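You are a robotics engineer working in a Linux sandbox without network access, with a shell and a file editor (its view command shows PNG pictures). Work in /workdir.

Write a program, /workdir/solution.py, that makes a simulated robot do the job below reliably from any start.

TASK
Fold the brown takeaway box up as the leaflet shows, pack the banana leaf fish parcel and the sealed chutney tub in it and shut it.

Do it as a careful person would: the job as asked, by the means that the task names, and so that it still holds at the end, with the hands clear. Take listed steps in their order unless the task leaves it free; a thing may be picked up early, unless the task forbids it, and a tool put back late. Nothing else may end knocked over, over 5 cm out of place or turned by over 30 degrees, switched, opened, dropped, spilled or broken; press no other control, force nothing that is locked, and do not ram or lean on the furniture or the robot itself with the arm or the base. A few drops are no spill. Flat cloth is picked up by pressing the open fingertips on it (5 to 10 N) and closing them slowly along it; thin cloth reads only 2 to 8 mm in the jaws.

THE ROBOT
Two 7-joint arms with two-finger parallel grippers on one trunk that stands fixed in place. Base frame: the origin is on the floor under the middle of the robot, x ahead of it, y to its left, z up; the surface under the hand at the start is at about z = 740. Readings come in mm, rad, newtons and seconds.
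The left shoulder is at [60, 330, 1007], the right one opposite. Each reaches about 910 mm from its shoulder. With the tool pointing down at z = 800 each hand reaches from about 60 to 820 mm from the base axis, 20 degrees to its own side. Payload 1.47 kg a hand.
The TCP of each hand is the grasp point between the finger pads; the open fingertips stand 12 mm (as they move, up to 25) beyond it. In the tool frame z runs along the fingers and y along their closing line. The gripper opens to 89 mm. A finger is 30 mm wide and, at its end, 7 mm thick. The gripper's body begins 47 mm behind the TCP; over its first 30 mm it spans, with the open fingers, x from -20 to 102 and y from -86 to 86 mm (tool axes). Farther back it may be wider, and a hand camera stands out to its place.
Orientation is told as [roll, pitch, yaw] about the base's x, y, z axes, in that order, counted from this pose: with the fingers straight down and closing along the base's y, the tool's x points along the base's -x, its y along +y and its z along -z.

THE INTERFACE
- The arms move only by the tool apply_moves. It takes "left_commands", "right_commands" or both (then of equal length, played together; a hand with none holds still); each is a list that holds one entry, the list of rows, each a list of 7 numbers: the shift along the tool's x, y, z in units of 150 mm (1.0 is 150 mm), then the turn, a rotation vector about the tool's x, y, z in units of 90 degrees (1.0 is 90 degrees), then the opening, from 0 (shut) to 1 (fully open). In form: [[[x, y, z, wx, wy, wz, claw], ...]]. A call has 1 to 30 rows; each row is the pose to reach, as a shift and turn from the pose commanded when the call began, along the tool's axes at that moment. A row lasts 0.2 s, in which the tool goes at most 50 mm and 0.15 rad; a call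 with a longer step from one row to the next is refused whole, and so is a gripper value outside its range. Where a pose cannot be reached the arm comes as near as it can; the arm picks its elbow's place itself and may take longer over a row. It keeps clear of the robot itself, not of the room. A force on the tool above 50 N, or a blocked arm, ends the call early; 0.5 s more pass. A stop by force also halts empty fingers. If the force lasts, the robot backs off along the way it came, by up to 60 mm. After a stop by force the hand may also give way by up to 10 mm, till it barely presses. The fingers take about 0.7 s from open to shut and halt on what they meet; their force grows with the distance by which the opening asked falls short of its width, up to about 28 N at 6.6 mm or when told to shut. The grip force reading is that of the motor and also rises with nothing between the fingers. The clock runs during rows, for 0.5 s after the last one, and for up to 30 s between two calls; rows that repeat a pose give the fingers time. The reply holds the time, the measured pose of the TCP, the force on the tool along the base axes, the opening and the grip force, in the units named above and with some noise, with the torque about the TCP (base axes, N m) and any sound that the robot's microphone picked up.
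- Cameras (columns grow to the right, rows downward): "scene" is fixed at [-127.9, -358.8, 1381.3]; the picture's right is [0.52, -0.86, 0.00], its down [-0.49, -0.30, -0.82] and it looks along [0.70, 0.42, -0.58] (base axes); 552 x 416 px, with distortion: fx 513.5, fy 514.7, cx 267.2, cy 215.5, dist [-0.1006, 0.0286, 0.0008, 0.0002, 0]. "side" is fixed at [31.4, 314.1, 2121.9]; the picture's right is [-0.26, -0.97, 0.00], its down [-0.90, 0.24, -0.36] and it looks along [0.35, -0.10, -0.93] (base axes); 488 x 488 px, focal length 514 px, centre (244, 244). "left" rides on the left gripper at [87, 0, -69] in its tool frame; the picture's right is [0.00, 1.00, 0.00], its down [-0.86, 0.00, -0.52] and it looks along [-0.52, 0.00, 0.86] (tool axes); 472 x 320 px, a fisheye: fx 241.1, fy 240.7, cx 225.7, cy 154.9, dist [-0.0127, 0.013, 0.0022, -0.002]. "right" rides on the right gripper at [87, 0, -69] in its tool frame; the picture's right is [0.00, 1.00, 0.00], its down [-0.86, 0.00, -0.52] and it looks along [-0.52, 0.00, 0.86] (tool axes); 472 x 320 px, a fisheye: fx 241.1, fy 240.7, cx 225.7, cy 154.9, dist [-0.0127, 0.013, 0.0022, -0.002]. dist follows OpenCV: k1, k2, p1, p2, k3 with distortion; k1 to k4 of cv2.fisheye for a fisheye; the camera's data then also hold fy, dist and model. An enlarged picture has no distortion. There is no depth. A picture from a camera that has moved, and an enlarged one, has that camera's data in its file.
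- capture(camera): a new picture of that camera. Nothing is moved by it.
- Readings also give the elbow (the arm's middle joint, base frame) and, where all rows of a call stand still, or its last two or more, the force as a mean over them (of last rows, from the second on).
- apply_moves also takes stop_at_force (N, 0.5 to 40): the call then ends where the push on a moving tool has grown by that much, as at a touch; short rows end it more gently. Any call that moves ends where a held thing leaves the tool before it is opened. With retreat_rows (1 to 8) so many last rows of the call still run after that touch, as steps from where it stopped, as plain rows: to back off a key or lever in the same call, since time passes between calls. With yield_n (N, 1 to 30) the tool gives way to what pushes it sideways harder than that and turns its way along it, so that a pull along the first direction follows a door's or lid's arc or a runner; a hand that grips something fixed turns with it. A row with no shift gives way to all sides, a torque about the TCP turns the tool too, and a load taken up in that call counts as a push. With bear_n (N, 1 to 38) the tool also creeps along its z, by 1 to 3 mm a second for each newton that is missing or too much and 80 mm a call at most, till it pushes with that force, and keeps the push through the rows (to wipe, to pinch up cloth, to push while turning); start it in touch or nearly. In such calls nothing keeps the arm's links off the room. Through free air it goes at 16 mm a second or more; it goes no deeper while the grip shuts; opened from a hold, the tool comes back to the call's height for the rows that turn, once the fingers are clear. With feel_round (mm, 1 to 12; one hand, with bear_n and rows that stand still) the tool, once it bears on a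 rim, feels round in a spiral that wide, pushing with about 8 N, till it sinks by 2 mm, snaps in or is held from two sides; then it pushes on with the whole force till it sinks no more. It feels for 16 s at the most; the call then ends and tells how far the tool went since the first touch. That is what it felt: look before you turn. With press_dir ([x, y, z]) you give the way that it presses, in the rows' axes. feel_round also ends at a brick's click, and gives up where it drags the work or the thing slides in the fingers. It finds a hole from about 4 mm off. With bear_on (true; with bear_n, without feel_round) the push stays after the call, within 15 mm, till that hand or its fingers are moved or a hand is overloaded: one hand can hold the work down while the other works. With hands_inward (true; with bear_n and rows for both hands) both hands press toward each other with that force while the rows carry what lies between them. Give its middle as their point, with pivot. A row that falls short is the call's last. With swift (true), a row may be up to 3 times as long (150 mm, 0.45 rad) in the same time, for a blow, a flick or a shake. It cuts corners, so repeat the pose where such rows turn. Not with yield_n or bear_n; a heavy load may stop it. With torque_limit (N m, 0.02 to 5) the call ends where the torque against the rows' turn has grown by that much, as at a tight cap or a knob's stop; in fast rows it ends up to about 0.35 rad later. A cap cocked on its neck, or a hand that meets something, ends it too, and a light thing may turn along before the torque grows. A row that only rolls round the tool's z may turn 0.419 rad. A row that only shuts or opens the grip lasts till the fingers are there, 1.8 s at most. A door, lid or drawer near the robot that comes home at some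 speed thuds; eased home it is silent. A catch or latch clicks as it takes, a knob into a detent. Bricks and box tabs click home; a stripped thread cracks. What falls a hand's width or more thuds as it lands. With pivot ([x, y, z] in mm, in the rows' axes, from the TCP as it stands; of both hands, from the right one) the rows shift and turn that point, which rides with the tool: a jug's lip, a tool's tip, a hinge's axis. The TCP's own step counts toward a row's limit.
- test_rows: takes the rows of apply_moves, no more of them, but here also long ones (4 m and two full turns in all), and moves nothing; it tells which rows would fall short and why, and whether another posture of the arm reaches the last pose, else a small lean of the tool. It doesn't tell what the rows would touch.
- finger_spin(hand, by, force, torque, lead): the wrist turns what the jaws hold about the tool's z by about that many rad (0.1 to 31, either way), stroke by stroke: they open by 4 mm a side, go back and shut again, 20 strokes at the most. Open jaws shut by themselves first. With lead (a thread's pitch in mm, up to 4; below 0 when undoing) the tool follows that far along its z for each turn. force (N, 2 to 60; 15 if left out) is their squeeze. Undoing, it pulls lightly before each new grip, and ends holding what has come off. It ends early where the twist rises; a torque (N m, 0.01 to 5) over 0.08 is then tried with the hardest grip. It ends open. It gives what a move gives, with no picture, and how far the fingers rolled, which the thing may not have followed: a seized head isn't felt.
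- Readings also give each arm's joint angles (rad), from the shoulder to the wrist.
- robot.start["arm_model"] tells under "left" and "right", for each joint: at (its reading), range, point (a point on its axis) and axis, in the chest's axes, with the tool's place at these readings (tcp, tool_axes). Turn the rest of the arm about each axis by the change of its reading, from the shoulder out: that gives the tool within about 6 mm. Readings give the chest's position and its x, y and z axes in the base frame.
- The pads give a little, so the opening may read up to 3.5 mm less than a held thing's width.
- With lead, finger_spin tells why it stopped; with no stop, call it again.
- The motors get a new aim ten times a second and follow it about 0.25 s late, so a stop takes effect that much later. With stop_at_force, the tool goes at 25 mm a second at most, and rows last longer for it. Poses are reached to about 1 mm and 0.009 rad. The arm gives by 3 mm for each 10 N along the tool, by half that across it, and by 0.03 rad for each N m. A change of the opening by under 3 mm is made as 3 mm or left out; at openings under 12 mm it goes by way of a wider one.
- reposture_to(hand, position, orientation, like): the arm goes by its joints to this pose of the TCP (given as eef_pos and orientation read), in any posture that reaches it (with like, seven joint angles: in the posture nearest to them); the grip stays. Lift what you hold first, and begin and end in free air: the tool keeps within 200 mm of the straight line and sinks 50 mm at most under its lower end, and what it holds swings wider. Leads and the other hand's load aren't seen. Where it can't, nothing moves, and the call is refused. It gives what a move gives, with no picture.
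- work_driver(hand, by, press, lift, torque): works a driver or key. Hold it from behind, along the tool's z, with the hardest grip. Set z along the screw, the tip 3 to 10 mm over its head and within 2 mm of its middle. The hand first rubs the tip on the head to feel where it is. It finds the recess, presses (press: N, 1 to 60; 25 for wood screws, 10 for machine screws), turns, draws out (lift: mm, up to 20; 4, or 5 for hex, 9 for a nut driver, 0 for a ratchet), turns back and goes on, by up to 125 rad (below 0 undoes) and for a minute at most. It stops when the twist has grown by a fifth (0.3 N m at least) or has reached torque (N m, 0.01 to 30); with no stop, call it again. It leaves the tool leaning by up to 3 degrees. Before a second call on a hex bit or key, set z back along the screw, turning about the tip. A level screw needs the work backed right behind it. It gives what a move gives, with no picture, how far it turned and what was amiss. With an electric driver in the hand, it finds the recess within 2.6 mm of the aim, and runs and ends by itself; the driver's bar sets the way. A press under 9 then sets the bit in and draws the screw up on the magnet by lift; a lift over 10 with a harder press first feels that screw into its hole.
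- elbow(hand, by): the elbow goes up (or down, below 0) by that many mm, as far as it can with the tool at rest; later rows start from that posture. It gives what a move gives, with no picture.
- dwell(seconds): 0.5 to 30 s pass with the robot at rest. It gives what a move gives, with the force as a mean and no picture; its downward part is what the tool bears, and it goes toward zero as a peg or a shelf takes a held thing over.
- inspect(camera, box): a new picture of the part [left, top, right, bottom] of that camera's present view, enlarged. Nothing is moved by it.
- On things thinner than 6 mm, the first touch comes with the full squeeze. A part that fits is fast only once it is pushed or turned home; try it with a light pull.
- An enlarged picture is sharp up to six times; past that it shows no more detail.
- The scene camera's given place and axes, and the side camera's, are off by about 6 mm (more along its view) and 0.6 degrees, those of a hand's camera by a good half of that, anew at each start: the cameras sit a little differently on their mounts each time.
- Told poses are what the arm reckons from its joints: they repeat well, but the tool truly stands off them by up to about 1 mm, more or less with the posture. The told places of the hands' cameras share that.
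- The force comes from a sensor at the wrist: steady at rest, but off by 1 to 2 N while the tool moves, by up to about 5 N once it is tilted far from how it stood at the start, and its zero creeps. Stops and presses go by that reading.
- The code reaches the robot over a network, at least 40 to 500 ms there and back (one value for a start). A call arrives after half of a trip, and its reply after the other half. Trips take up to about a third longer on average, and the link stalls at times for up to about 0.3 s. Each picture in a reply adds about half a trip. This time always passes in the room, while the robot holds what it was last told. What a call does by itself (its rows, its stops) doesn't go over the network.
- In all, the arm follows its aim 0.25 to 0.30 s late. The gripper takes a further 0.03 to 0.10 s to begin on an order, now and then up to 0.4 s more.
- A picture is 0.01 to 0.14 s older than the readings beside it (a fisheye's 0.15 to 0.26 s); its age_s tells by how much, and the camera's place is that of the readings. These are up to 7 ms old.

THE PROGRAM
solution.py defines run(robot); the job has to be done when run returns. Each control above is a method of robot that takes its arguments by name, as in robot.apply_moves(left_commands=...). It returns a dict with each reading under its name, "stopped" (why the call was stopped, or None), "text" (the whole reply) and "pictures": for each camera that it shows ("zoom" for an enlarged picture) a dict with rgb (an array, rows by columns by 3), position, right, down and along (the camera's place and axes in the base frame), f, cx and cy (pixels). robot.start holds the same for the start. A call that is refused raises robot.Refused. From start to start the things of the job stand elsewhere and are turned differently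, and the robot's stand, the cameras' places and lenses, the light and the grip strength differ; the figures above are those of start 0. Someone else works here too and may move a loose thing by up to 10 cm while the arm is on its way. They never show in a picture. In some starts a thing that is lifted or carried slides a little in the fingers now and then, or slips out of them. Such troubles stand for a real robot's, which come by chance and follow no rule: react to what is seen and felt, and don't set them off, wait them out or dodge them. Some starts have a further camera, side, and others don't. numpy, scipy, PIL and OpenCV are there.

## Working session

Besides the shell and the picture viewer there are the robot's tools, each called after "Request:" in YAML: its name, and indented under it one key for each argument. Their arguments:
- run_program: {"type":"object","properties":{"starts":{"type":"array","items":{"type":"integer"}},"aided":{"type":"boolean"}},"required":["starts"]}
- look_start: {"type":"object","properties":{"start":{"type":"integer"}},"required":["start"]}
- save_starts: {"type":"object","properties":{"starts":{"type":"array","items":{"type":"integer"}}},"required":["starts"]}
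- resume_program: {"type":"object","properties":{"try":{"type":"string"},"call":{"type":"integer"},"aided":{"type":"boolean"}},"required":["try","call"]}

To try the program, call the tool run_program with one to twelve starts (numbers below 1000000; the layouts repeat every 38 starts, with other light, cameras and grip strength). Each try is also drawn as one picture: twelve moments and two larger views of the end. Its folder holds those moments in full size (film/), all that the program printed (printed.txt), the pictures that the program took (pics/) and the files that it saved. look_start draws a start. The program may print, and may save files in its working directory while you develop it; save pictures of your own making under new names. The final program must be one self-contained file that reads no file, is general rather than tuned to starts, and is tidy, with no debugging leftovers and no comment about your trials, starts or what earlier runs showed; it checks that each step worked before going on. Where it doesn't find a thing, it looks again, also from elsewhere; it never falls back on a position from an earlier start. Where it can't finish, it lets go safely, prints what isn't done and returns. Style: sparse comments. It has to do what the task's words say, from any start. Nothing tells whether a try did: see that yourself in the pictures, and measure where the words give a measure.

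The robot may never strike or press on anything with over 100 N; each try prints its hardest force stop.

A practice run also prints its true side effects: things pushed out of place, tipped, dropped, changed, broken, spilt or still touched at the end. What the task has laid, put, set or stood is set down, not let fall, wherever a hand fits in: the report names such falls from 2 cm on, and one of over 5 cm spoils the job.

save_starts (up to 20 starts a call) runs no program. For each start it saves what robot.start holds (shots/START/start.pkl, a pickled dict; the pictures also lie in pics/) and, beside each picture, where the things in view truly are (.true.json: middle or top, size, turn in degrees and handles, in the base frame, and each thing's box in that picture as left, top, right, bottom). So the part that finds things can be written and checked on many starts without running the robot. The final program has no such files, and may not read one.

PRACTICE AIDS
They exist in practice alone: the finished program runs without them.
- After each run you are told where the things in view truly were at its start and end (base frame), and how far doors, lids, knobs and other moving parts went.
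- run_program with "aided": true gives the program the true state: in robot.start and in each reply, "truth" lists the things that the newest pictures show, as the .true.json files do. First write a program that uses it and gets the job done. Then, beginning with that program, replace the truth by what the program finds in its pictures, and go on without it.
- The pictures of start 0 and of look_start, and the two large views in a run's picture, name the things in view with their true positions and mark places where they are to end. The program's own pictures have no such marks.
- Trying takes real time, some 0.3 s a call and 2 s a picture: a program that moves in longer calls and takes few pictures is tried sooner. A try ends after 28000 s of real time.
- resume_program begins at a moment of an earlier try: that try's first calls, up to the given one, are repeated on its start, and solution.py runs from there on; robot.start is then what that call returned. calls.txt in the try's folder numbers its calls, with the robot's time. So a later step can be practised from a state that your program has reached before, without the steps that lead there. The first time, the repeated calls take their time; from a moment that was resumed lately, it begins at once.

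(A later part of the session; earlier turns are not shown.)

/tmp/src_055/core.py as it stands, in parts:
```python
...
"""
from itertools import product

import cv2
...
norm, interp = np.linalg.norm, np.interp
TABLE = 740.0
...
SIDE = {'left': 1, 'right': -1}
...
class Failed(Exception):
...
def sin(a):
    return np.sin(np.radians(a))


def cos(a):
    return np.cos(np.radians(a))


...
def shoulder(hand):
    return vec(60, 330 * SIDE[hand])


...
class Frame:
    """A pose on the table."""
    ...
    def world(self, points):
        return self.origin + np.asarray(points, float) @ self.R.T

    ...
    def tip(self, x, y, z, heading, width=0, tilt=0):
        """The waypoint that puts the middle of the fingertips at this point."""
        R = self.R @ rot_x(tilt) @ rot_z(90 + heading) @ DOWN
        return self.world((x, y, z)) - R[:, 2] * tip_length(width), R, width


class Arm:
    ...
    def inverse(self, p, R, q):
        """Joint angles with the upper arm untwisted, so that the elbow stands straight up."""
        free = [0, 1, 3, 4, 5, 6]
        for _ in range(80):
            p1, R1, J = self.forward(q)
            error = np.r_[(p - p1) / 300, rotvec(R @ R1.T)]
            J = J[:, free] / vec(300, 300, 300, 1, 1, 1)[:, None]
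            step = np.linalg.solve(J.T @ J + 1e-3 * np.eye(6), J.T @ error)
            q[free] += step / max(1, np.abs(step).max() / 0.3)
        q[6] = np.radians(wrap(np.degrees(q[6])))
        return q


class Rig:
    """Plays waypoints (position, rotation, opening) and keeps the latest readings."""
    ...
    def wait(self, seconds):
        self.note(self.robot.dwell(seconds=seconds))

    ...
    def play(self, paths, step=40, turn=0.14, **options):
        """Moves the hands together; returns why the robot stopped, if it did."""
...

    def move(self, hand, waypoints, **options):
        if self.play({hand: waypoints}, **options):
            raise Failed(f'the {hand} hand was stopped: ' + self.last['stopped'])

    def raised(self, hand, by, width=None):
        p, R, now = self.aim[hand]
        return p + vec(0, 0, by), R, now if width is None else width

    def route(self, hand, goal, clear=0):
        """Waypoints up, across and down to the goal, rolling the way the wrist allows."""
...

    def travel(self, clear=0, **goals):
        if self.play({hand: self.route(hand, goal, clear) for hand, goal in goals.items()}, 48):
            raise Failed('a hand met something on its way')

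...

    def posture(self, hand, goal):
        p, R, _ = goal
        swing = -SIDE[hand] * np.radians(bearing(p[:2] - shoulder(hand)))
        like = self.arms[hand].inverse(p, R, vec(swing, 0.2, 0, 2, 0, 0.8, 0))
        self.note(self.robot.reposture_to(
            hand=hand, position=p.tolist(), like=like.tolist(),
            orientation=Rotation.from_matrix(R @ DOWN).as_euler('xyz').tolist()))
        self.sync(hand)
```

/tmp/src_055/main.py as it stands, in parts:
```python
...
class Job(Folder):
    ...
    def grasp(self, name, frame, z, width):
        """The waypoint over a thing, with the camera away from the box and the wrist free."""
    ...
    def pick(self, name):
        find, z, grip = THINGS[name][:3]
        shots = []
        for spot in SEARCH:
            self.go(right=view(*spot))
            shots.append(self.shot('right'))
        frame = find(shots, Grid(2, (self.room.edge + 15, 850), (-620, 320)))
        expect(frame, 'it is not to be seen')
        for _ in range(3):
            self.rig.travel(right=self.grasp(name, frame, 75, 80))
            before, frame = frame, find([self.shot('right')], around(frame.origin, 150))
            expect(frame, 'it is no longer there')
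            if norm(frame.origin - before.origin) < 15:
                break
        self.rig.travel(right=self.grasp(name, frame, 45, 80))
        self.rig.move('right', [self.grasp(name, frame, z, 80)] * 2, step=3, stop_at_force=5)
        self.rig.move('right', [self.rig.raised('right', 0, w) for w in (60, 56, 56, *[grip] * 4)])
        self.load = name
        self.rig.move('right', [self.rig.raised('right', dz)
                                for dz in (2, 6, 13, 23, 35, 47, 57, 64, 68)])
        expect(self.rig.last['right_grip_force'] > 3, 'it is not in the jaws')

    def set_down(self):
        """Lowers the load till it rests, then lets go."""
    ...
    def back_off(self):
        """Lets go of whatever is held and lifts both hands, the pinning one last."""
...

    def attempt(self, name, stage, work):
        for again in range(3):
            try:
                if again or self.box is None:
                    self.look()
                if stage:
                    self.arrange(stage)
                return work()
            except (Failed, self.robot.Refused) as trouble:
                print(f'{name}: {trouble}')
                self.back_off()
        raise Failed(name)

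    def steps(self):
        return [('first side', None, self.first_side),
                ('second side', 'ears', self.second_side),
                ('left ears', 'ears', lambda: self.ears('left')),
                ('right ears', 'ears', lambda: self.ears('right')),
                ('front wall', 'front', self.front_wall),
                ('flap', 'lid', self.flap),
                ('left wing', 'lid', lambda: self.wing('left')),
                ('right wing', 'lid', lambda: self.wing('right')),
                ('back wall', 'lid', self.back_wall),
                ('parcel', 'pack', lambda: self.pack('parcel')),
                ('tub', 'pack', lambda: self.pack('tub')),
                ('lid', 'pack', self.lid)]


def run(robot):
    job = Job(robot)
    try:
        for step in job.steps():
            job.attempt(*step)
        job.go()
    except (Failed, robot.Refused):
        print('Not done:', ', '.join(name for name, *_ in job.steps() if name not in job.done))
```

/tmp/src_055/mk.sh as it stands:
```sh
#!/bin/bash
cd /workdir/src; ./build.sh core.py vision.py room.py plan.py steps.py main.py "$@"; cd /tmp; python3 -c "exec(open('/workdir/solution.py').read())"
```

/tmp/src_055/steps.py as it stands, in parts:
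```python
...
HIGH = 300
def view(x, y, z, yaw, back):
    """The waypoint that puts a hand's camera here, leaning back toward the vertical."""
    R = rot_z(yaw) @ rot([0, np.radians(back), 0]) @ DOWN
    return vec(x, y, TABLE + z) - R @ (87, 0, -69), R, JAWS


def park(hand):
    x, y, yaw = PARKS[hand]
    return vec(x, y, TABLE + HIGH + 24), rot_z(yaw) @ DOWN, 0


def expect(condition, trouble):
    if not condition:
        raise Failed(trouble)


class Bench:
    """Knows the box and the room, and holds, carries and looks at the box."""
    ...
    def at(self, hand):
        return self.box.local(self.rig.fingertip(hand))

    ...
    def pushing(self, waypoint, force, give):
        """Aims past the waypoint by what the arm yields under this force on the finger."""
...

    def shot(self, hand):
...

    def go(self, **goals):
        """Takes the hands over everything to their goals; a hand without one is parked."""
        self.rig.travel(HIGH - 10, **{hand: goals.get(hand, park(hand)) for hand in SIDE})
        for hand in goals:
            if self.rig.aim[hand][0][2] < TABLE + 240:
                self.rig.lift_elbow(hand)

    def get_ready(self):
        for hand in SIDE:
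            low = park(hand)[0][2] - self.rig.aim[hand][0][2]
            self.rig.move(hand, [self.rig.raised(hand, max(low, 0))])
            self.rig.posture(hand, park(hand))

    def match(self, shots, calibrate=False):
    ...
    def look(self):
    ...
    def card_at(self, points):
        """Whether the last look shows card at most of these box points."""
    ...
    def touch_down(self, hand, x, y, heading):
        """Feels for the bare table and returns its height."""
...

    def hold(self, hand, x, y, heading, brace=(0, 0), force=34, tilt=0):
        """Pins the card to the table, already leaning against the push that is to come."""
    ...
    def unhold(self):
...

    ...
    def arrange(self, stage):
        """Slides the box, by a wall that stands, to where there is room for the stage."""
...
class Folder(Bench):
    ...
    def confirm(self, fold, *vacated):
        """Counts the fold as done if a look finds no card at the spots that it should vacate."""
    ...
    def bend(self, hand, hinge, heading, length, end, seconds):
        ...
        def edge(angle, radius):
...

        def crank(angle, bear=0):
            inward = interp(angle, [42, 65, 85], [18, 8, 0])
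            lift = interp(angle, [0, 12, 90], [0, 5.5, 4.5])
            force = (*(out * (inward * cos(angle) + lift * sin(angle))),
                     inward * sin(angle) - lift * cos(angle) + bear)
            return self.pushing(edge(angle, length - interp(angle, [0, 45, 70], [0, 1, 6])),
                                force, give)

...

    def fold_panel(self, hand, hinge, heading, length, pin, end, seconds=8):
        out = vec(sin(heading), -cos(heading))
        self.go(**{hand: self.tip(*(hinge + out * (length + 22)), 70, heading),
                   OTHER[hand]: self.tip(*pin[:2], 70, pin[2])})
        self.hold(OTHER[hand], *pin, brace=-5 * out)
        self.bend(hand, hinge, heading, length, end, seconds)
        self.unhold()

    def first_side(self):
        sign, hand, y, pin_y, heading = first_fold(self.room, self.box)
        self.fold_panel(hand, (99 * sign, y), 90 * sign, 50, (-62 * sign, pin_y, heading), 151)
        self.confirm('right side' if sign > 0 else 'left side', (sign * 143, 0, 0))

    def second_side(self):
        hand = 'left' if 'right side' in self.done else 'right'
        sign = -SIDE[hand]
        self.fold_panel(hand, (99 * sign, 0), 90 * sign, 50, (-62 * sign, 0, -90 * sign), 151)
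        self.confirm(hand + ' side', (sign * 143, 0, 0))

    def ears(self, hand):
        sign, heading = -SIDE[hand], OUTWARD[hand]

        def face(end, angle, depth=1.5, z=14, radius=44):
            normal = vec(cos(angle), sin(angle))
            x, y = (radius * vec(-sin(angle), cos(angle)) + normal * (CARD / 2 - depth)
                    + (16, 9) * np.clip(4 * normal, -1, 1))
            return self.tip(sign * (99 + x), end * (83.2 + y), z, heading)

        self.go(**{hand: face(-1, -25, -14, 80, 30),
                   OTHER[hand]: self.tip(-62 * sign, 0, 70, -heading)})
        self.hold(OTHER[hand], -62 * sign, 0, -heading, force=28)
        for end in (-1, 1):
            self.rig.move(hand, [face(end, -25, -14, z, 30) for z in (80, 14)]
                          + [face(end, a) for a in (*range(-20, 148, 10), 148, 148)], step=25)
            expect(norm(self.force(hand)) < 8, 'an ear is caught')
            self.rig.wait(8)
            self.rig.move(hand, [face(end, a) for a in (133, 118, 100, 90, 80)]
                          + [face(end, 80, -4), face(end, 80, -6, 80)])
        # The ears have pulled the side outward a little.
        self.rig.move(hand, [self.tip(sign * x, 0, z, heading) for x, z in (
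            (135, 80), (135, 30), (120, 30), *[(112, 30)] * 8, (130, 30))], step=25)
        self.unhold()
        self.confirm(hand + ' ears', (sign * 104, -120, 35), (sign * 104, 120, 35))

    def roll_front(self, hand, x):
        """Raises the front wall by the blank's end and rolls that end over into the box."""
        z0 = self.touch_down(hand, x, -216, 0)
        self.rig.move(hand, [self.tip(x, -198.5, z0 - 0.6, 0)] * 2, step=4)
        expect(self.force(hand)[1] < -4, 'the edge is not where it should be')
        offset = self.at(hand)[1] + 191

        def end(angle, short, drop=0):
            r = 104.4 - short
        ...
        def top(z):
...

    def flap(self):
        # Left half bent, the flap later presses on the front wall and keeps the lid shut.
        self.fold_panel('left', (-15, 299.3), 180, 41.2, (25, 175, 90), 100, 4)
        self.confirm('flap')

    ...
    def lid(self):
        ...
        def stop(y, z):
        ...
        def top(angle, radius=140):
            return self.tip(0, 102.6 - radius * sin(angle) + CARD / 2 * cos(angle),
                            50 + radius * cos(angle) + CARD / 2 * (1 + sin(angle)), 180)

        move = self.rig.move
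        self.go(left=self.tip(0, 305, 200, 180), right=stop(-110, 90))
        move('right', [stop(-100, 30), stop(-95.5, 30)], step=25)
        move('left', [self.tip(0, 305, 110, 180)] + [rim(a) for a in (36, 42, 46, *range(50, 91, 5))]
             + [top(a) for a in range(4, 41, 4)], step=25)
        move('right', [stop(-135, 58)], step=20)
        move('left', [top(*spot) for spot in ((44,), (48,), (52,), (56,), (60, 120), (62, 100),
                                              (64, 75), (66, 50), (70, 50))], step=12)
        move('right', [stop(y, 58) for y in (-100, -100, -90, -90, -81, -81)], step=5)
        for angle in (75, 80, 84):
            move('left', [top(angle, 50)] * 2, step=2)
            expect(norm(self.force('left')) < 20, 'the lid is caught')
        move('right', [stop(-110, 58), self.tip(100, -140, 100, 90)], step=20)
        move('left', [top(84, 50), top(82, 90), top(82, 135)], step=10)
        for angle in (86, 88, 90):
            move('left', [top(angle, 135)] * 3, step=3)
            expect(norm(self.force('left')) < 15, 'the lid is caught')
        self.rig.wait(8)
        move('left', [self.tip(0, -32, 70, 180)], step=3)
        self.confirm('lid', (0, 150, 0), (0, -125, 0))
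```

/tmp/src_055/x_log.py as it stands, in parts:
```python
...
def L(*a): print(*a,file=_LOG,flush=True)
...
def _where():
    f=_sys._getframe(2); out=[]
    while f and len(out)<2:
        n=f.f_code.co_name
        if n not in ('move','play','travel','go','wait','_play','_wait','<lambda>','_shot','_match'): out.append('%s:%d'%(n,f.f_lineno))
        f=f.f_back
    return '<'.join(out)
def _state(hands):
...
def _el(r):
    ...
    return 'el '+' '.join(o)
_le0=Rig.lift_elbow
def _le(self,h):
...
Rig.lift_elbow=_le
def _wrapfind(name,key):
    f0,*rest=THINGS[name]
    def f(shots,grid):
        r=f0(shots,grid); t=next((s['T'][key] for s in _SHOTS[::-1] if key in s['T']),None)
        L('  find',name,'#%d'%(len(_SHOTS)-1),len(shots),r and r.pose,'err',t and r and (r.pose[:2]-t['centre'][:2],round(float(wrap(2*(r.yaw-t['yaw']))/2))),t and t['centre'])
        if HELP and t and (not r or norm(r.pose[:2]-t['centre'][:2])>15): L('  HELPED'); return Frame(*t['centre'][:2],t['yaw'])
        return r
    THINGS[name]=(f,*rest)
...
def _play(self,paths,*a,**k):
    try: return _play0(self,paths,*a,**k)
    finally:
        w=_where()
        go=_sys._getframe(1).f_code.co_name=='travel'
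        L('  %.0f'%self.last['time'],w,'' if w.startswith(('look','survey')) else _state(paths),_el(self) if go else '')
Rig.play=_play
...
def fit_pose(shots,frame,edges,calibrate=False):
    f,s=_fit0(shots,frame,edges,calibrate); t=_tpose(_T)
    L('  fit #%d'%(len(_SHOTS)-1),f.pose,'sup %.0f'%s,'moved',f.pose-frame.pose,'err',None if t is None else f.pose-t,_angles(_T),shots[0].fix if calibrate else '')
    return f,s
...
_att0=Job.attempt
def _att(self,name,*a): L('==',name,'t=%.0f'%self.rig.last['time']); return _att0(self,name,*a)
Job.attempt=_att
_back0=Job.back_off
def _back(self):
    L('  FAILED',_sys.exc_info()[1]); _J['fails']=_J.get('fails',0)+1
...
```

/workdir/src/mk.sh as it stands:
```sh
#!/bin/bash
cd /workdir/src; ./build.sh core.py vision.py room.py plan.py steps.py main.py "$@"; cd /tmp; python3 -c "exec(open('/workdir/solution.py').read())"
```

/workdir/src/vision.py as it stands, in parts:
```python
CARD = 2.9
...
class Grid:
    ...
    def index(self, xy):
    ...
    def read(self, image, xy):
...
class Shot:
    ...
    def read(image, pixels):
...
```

```bash
cd /workdir/src; python3 - <<'EOF'
def sub(s,a,b):
    assert s.count(a)==1,(s.count(a),a); return s.replace(a,b)
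def between(s,a,b,new):
    i=s.index(a); j=s.index(b,i) if b else len(s); return s[:i]+new+s[j:]
s=open('core.py').read()
s=sub(s,'''        """Joint angles with the upper arm untwisted, so that the elbow stands straight up."""
        free = [0, 1, 3, 4, 5, 6]
        for _ in range(80):
''','''        """Joint angles with the elbow up and a little outward, clear of the other arm."""
        free = [0, 1, 3, 4, 5, 6]
        for _ in range(80):
            q[2] = np.clip(q[1] / 2, 0, 0.35)
''')
s=between(s,'    def move(self','    def raised','''    def move(self, hand, waypoints, **options):
        self.move_both({hand: waypoints}, **options)

    def move_both(self, paths, **options):
        stopped = self.play(paths, **options)
        if stopped:
            raise Failed(stopped)

''')
s=between(s,'    def travel(self','    def posture','''    def travel(self, hand, goal):
        self.move(hand, self.route(hand, goal), step=48)

    def elbow_out(self, hand):
        """How far the elbow stands outside the line from the shoulder to the hand."""
        x, y = self.aim[hand][0][:2] - shoulder(hand)
        elbow = self.last[hand + '_elbow'][:2] - shoulder(hand)
        return SIDE[hand] * elbow @ (-y, x) / np.hypot(x, y)

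''')
open('core.py','w').write(s)

s=open('steps.py').read()
s=between(s,'    def go(self','    def get_ready','''    def go(self, **goals):
        """Takes the hands over everything to their goals; a hand without one is parked."""
        rig = self.rig
        routes = {hand: rig.route(hand, goals.get(hand, park(hand)), HIGH - 10) for hand in SIDE}
        rig.move_both({hand: route[:-2] for hand, route in routes.items()}, step=48)
        for hand in SIDE:
            crowded = len(goals) == 2 and rig.elbow_out(hand) < -15
            if crowded or abs(rig.last[hand + '_joint angles'][2]) > 1.1:
                with suppress(self.robot.Refused):
                    rig.posture(hand, routes[hand][-3])
        rig.move_both({hand: route[-2:] for hand, route in routes.items()}, step=48)

''')
s=between(s,'        def crank(angle','    def fold_panel','''        def arc(angle, short, inward=0, bear=0):
            lift = interp(angle, [0, 12, 90], [0, 5.5, 4.5])
            force = (*(out * (inward * cos(angle) + lift * sin(angle))),
                     inward * sin(angle) - lift * cos(angle) + bear)
            return self.pushing(edge(angle, length - short), force, give)

        self.rig.move(hand, [arc(0, 0, inward, 3) for inward in (0, 18, 18)], step=3)
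        if self.force(hand)[:2] @ out > 8:
            offset = (self.at(hand)[:2] - hinge) @ out - length - 16
            self.rig.move(hand, [arc(a, interp(a, [0, 45, 70], [0, 1, 6]),
                                     interp(a, [42, 65, 85], [18, 8, 0]))
                                 for a in (0, 3, *range(6, 51, 4), 55, 60, 65, 70, 78, 78)]
                          + [edge(a, length + 9) for a in (75, 75, 45, 10)])
        # Now that the panel stands off the table, the finger gets well under its edge.
        self.rig.move(hand, [arc(a, 7) for a in (*np.arange(end, 32, -9)[::-1], end)], step=12)
        self.rig.wait(seconds)
        bent = self.force(hand)
        self.rig.move(hand, [edge(end - back, length - 7) for back in (20, 40, 65, 75)])
        self.rig.move(hand, [self.rig.raised(hand, 60)])
        expect(norm(bent - self.force(hand)) > 1.2, 'the panel slipped off the finger')

''')
s=s.replace("heading), 151)","heading), 149)").replace("-90 * sign), 151)","-90 * sign), 149)")
s=sub(s,'''        def face(end, angle, depth=1.5, z=14, radius=44):
''','''        def face(end, angle, depth=1.5, z=17, radius=44):
''')
s=sub(s,'''            self.rig.move(hand, [face(end, -25, -14, z, 30) for z in (80, 14)]
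                          + [face(end, a) for a in (*range(-20, 148, 10), 148, 148)], step=25)
''','''            # The finger rises as it pushes, which keeps the ear's corner off the base.
            self.rig.move(hand, [face(end, -25, -14, z, 30) for z in (80, 8)]
                          + [face(end, a, z=interp(a, [0, 70], [8, 17]))
                             for a in (*range(-20, 148, 10), 148, 148)], step=25)
''')
s=between(s,'    def roll_front','    def flap','''    def hold_base(self, right):
        self.go(left=self.tip(-35, 50, 80, -90, tilt=-15), right=right)
        self.hold('left', -35, 50, -90, force=26, tilt=-15)

    def roll_front(self):
        """Raises the front wall by the blank's end and rolls that end over into the box."""
        def end(angle, short, drop=0):
            r = 104.4 - short
            return self.tip(15, -86.6 - r * cos(angle) - CARD / 2 * sin(angle) + offset,
                            z0 + max(0.3 * drop, r * sin(angle) - drop), 0)

        def over(wall, top):
            a = wall + top
            y = -86.6 - 50 * cos(wall) - 46 * cos(a) - CARD / 2 * sin(a)
            return self.tip(15, y + offset + interp(a, [175, 205], [0, 24]),
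                            z0 + 50 * sin(wall) + 46 * sin(a) + CARD / 2 * (1 - cos(a)), 0)

        move = partial(self.rig.move, 'right')
        self.hold_base(self.tip(15, -216, 80, 0))
        z0, offset = self.touch_down('right', 15, -216, 0), -15.5
        move([self.tip(15, -198.5, z0 - 0.6, 0)] * 2, step=4)
        if self.force('right')[1] < -4:
            # A light first lift sets the crease, so that the finger can get under the edge.
            offset = self.at('right')[1] + 191
            move([end(a, interp(a, [0, 15, 30], [8, 5.5, 4.5]))
                  for a in (1, 2.5, 4, *range(6, 31, 3))])
            self.rig.wait(4)
            move([end(a, 3) for a in (24, 18, 12)] + [self.tip(15, -216, z, 0) for z in (16, z0 + 3)])
        move([end(a, interp(a, [8, 20, 33, 48, 70], [3, 6, 11, 14, 15]), 10)
              for a in (7, 7, 10, 13, 16, 20, 24, 28, 33, 38, 43, 48, 55, 62, 70)], step=8)
        for part in ([(58, 50), (72, 48), (88, 46)], [(90, 60), (90, 75)], [(90, 90), (90, 102)],
                     [(90, 114), (90, 126)], [(90, 136), (90, 145)]):
            move([over(*angles) for angles in part], step=7)
            expect(norm(self.force('right')) < 22, 'the inner wall is caught')
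        self.rig.wait(6)
        bent = self.force('right')
        move([over(86, 116), over(80, 90), over(65, 70), self.tip(15, -95, 125, 0)])
        expect(norm(bent - self.force('right')) > 1, 'the front wall slipped off the finger')
        self.unhold()
        self.confirm('front roll', (0, -175, 0))

    def front_wall(self):
        """Squeezes the inner wall against the outer one and presses its tabs into their slots."""
        def jaws(y, z, width, tilt, order=None):
            p, R, _ = self.tip(20, y + width / 2 * cos(tilt), z + width / 2 * sin(tilt), 90,
                               width, tilt)
            return p, R, width if order is None else order

        def squeeze(waypoints, turn):
            # The wall may seem to leave the jaws as it folds.
            if self.rig.play({'right': waypoints}, 4, turn):
                self.rig.play({'right': waypoints[-1:]}, 4, turn)
            expect(norm(self.force('right')) < 30, 'the inner wall is caught')

        move, width = partial(self.rig.move, 'right'), partial(self.rig.width, 'right')
        self.hold_base(jaws(-132, 96, 86, 26))
        move([jaws(-132, 26, 86, 26)])
        move([jaws(-112, 32, 86, 27)] + [jaws(-89, 40, 86, 28)] * 2 + [jaws(-89, 40, 48, 28)] * 3,
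             step=10)
        for part in ([(-89, 34, 48, 20), (-89, 26, 47, 14)], [(-88.5, 20, 43, 9), (-88, 14, 35, 2)]):
            squeeze([jaws(*spot) for spot in part], 0.05)
        # Leaning outward as they shut, the pads lift the tabs along over the base.
        for opening in (30, 22, 20, 20):
            squeeze([jaws(-91, 9, opening, -7)] * 3, 0.05)
            for tilt in (-7, -4, -1, 2, 4):
                squeeze([jaws(-88 + min(tilt, 0) / 2, 9, width(), tilt, 0)] * 4, 0.03)
            squeeze([jaws(-88, 9, width(), 0, 0)] * 4, 0.03)
            down = width() < 10.5
            if down:
                break
        move([self.tip(20, -83, z, 90, 88) for z in (12,) * 5 + (90,)])
        expect(down, 'the inner wall is not down')
        move([self.tip(20, -80, z, 90) for z in (70, 70, 58)])
        move([self.tip(20, -80, z, 90) for z in (53, 50, 50, 46, 46, 42, 42, 42)], step=2)
        move([self.tip(20, -80, 70, 90)])
        expect(self.rig.clicks >= 2, 'the tabs have not clicked home')
        self.unhold()
        self.confirm('front wall')

''')
s=sub(s,"(25, 175, 90), 100, 4)","(25, 175, 90), 103, 4)")
s=between(s,"        move('right', [stop(-135, 58)], step=20)","        for angle in (75, 80, 84):",'''        move('right', [stop(-135, 58), stop(-135, 90)], step=20)
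        move('left', [top(*spot) for spot in ((44,), (48,), (52,), (56,), (60, 120), (62, 100),
                                              (64, 80), (66, 60), (69, 60))], step=12)
        # The finger goes the way of the flap's edge, so that nothing has to slide.
        move('right', [stop(-72 - 42 * cos(a), 100 - 42 * sin(a))
                       for a in (10, 20, 30, 40, 50, 60, 70, 80, 80)], step=4)
        expect(norm(self.force('right')) < 10, 'the flap is caught')
''')
s=sub(s,"move('left', [top(angle, 50)] * 2, step=2)","move('left', [top(angle, 60)] * 2, step=2)")
s=sub(s,"[top(84, 50), top(82, 90)","[top(84, 60), top(82, 90)")
s=sub(s,'''        self.confirm('lid', (0, 150, 0), (0, -125, 0))
''','''        self.confirm('lid')
        x, y, _ = self.box.world((-220, -20, 0))
        self.go(left=view(x, y, 230, self.box.yaw, -12))
        self.shots = [self.shot('left')]
        if self.card_at([(95, y, 63) for y in range(-55, -14, 4)]):
            self.done.remove('lid')
            raise Failed('it has sprung open')
''')
open('steps.py','w').write(s)
s=open('core.py').read()
s=sub(s,'from itertools import product\n','from contextlib import suppress\nfrom functools import partial\nfrom itertools import product\n')
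open('core.py','w').write(s)
s=open('main.py').read()
s=s.replace("self.rig.travel(right=self.grasp(name, frame, 75, 80))","self.rig.travel('right', self.grasp(name, frame, 75, 80))").replace("self.rig.travel(right=self.grasp(name, frame, 45, 80))","self.rig.travel('right', self.grasp(name, frame, 45, 80))")
s=between(s,'    def attempt(self','    def steps','''    def attempt(self, name, stage, work):
        for again in range(3):
            try:
                if again or self.box is None:
                    self.look()
                if stage:
                    self.arrange(stage)
                work()
                return True
            except (Failed, self.robot.Refused) as trouble:
                print(f'{name}: {trouble}')
                with suppress(Failed, self.robot.Refused):
                    self.back_off()
        return False

''')
s=sub(s,"""                ('front wall', 'front', self.front_wall),
""","""                ('front roll', 'front', self.roll_front),
                ('front wall', 'front', self.front_wall),
""")
s=between(s,'def run(robot)',None,'''def run(robot):
    job = Job(robot)
    steps = job.steps()
    while steps and job.attempt(*steps[0]):
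        steps.pop(0)
    with suppress(Failed, robot.Refused):
        job.go()
    if steps:
        print('Not done:', ', '.join(name for name, *_ in steps))
''')
open('main.py','w').write(s)

s=open('x_log.py').read()
s=between(s,'_le0=Rig.lift_elbow','def _wrapfind','''_le0=Rig.posture
def _le(self,h,g):
    a=_el(self)
    try: _le0(self,h,g)
    except Exception as e: L('  posture refused',e); raise
    L('  %.0f'%self.last['time'],'posture',h,a,'->',_el(self))
Rig.posture=_le
_go0=Bench.go
def _go(self,**g):
    _go0(self,**g)
    if HOVER and 'left' in g and g['left'][0][2]<TABLE+160: self.shot('left')
Bench.go=_go
HOVER=True
''')
s=sub(s,"('move','play','travel','go',","('move','move_both','_go','play','travel','go',")
s=sub(s,"""        go=_sys._getframe(1).f_code.co_name=='travel'
        L('  %.0f'%self.last['time'],w,'' if w.startswith(('look','survey')) else _state(paths),_el(self) if go else '')""",
"""        go=_sys._getframe(2).f_code.co_name=='go'
        if not(go and len(next(iter(paths.values())))>2): L('  %.0f'%self.last['time'],w,'' if w.startswith(('look','survey')) else _state(paths),_el(self) if go else '')""")
s=sub(s,"""'moved',f.pose-frame.pose""","""'moved',f.pose-frame.pose""")
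s=sub(s,"def _att(self,name,*a): L('==',name,'t=%.0f'%self.rig.last['time']); return _att0(self,name,*a)",
"""def _att(self,name,*a):
    L('==',name,'t=%.1f'%self.rig.last['time'])
    if self.box: _pk.dump(dict(name=name,t=self.rig.last['time'],box=self.box.pose,done=set(self.done),fix=self.fix,clicks=self.rig.clicks,aim=dict(self.rig.aim),start={k:self.robot.start.get(k) for k in ('arm_model','chest position')}),open('states.pkl','ab'))
    return _att0(self,name,*a)""")
open('x_log.py','w').write(s)
EOF
./mk.sh x_log.py; cat build.sh; head -20 ../runs/055_start9/calls.txt; grep -n "robot.start" ../dev/lib0.py ../dev/e28.py 2>/dev/null | head
```

```text
#!/bin/bash
cd /workdir/src; cat "$@" > ../solution.py
1 1.0 s apply_moves
2 6.1 s reposture_to
3 7.4 s apply_moves
4 12.8 s reposture_to
5 19.7 s apply_moves
6 22.6 s apply_moves
7 23.0 s capture
8 26.3 s apply_moves
9 26.7 s capture
10 30.1 s apply_moves
11 30.4 s capture
12 37.0 s apply_moves
13 37.4 s capture
14 41.7 s apply_moves
15 42.1 s capture
16 47.9 s apply_moves
17 49.4 s elbow
18 51.0 s elbow
19 53.5 s apply_moves
20 56.2 s apply_moves
../dev/lib0.py:13:        s.r=robot; s.last=robot.start; s.cmd={}; s.grip={}
../dev/lib0.py:15:        s.note(robot.start)
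```

```bash
cd /workdir/src; python3 - <<'EOF'
s=open('steps.py').read()
s=s.replace('''stop(-72 - 42 * cos(a), 100 - 42 * sin(a))
                       for a in (10, 20, 30, 40, 50, 60, 70, 80, 80)]''','''stop(-68 - 42 * cos(a), 100 - 42 * sin(a))
                       for a in (10, 20, 30, 40, 50, 60, 68, 75, 75)]''')
open('steps.py','w').write(s)
EOF
cat > x_items.py <<'EOF'
def run(robot):
    job=Job(robot); b=[t for t in robot.start['truth'] if t['name']=='brown takeaway box'][0]
    job.box=Frame(*b['centre'][:2],-90)
    class R: edge=170
    job.room=R
    job.get_ready()
    for name in ('parcel','tub'):
        L('==',name)
        try:
            job.pick(name)
            job.rig.move('right',[job.rig.raised('right',z) for z in (0,-10,0,-10,0)],step=5)
            job.shot('right')
            L('  grip',job.rig.last['right_grip_force'])
            job.set_down()
        except Failed as e:
            job.shot('right'); job.back_off()
EOF
./mk.sh x_log.py x_items.py
```

```text
(no output)
```

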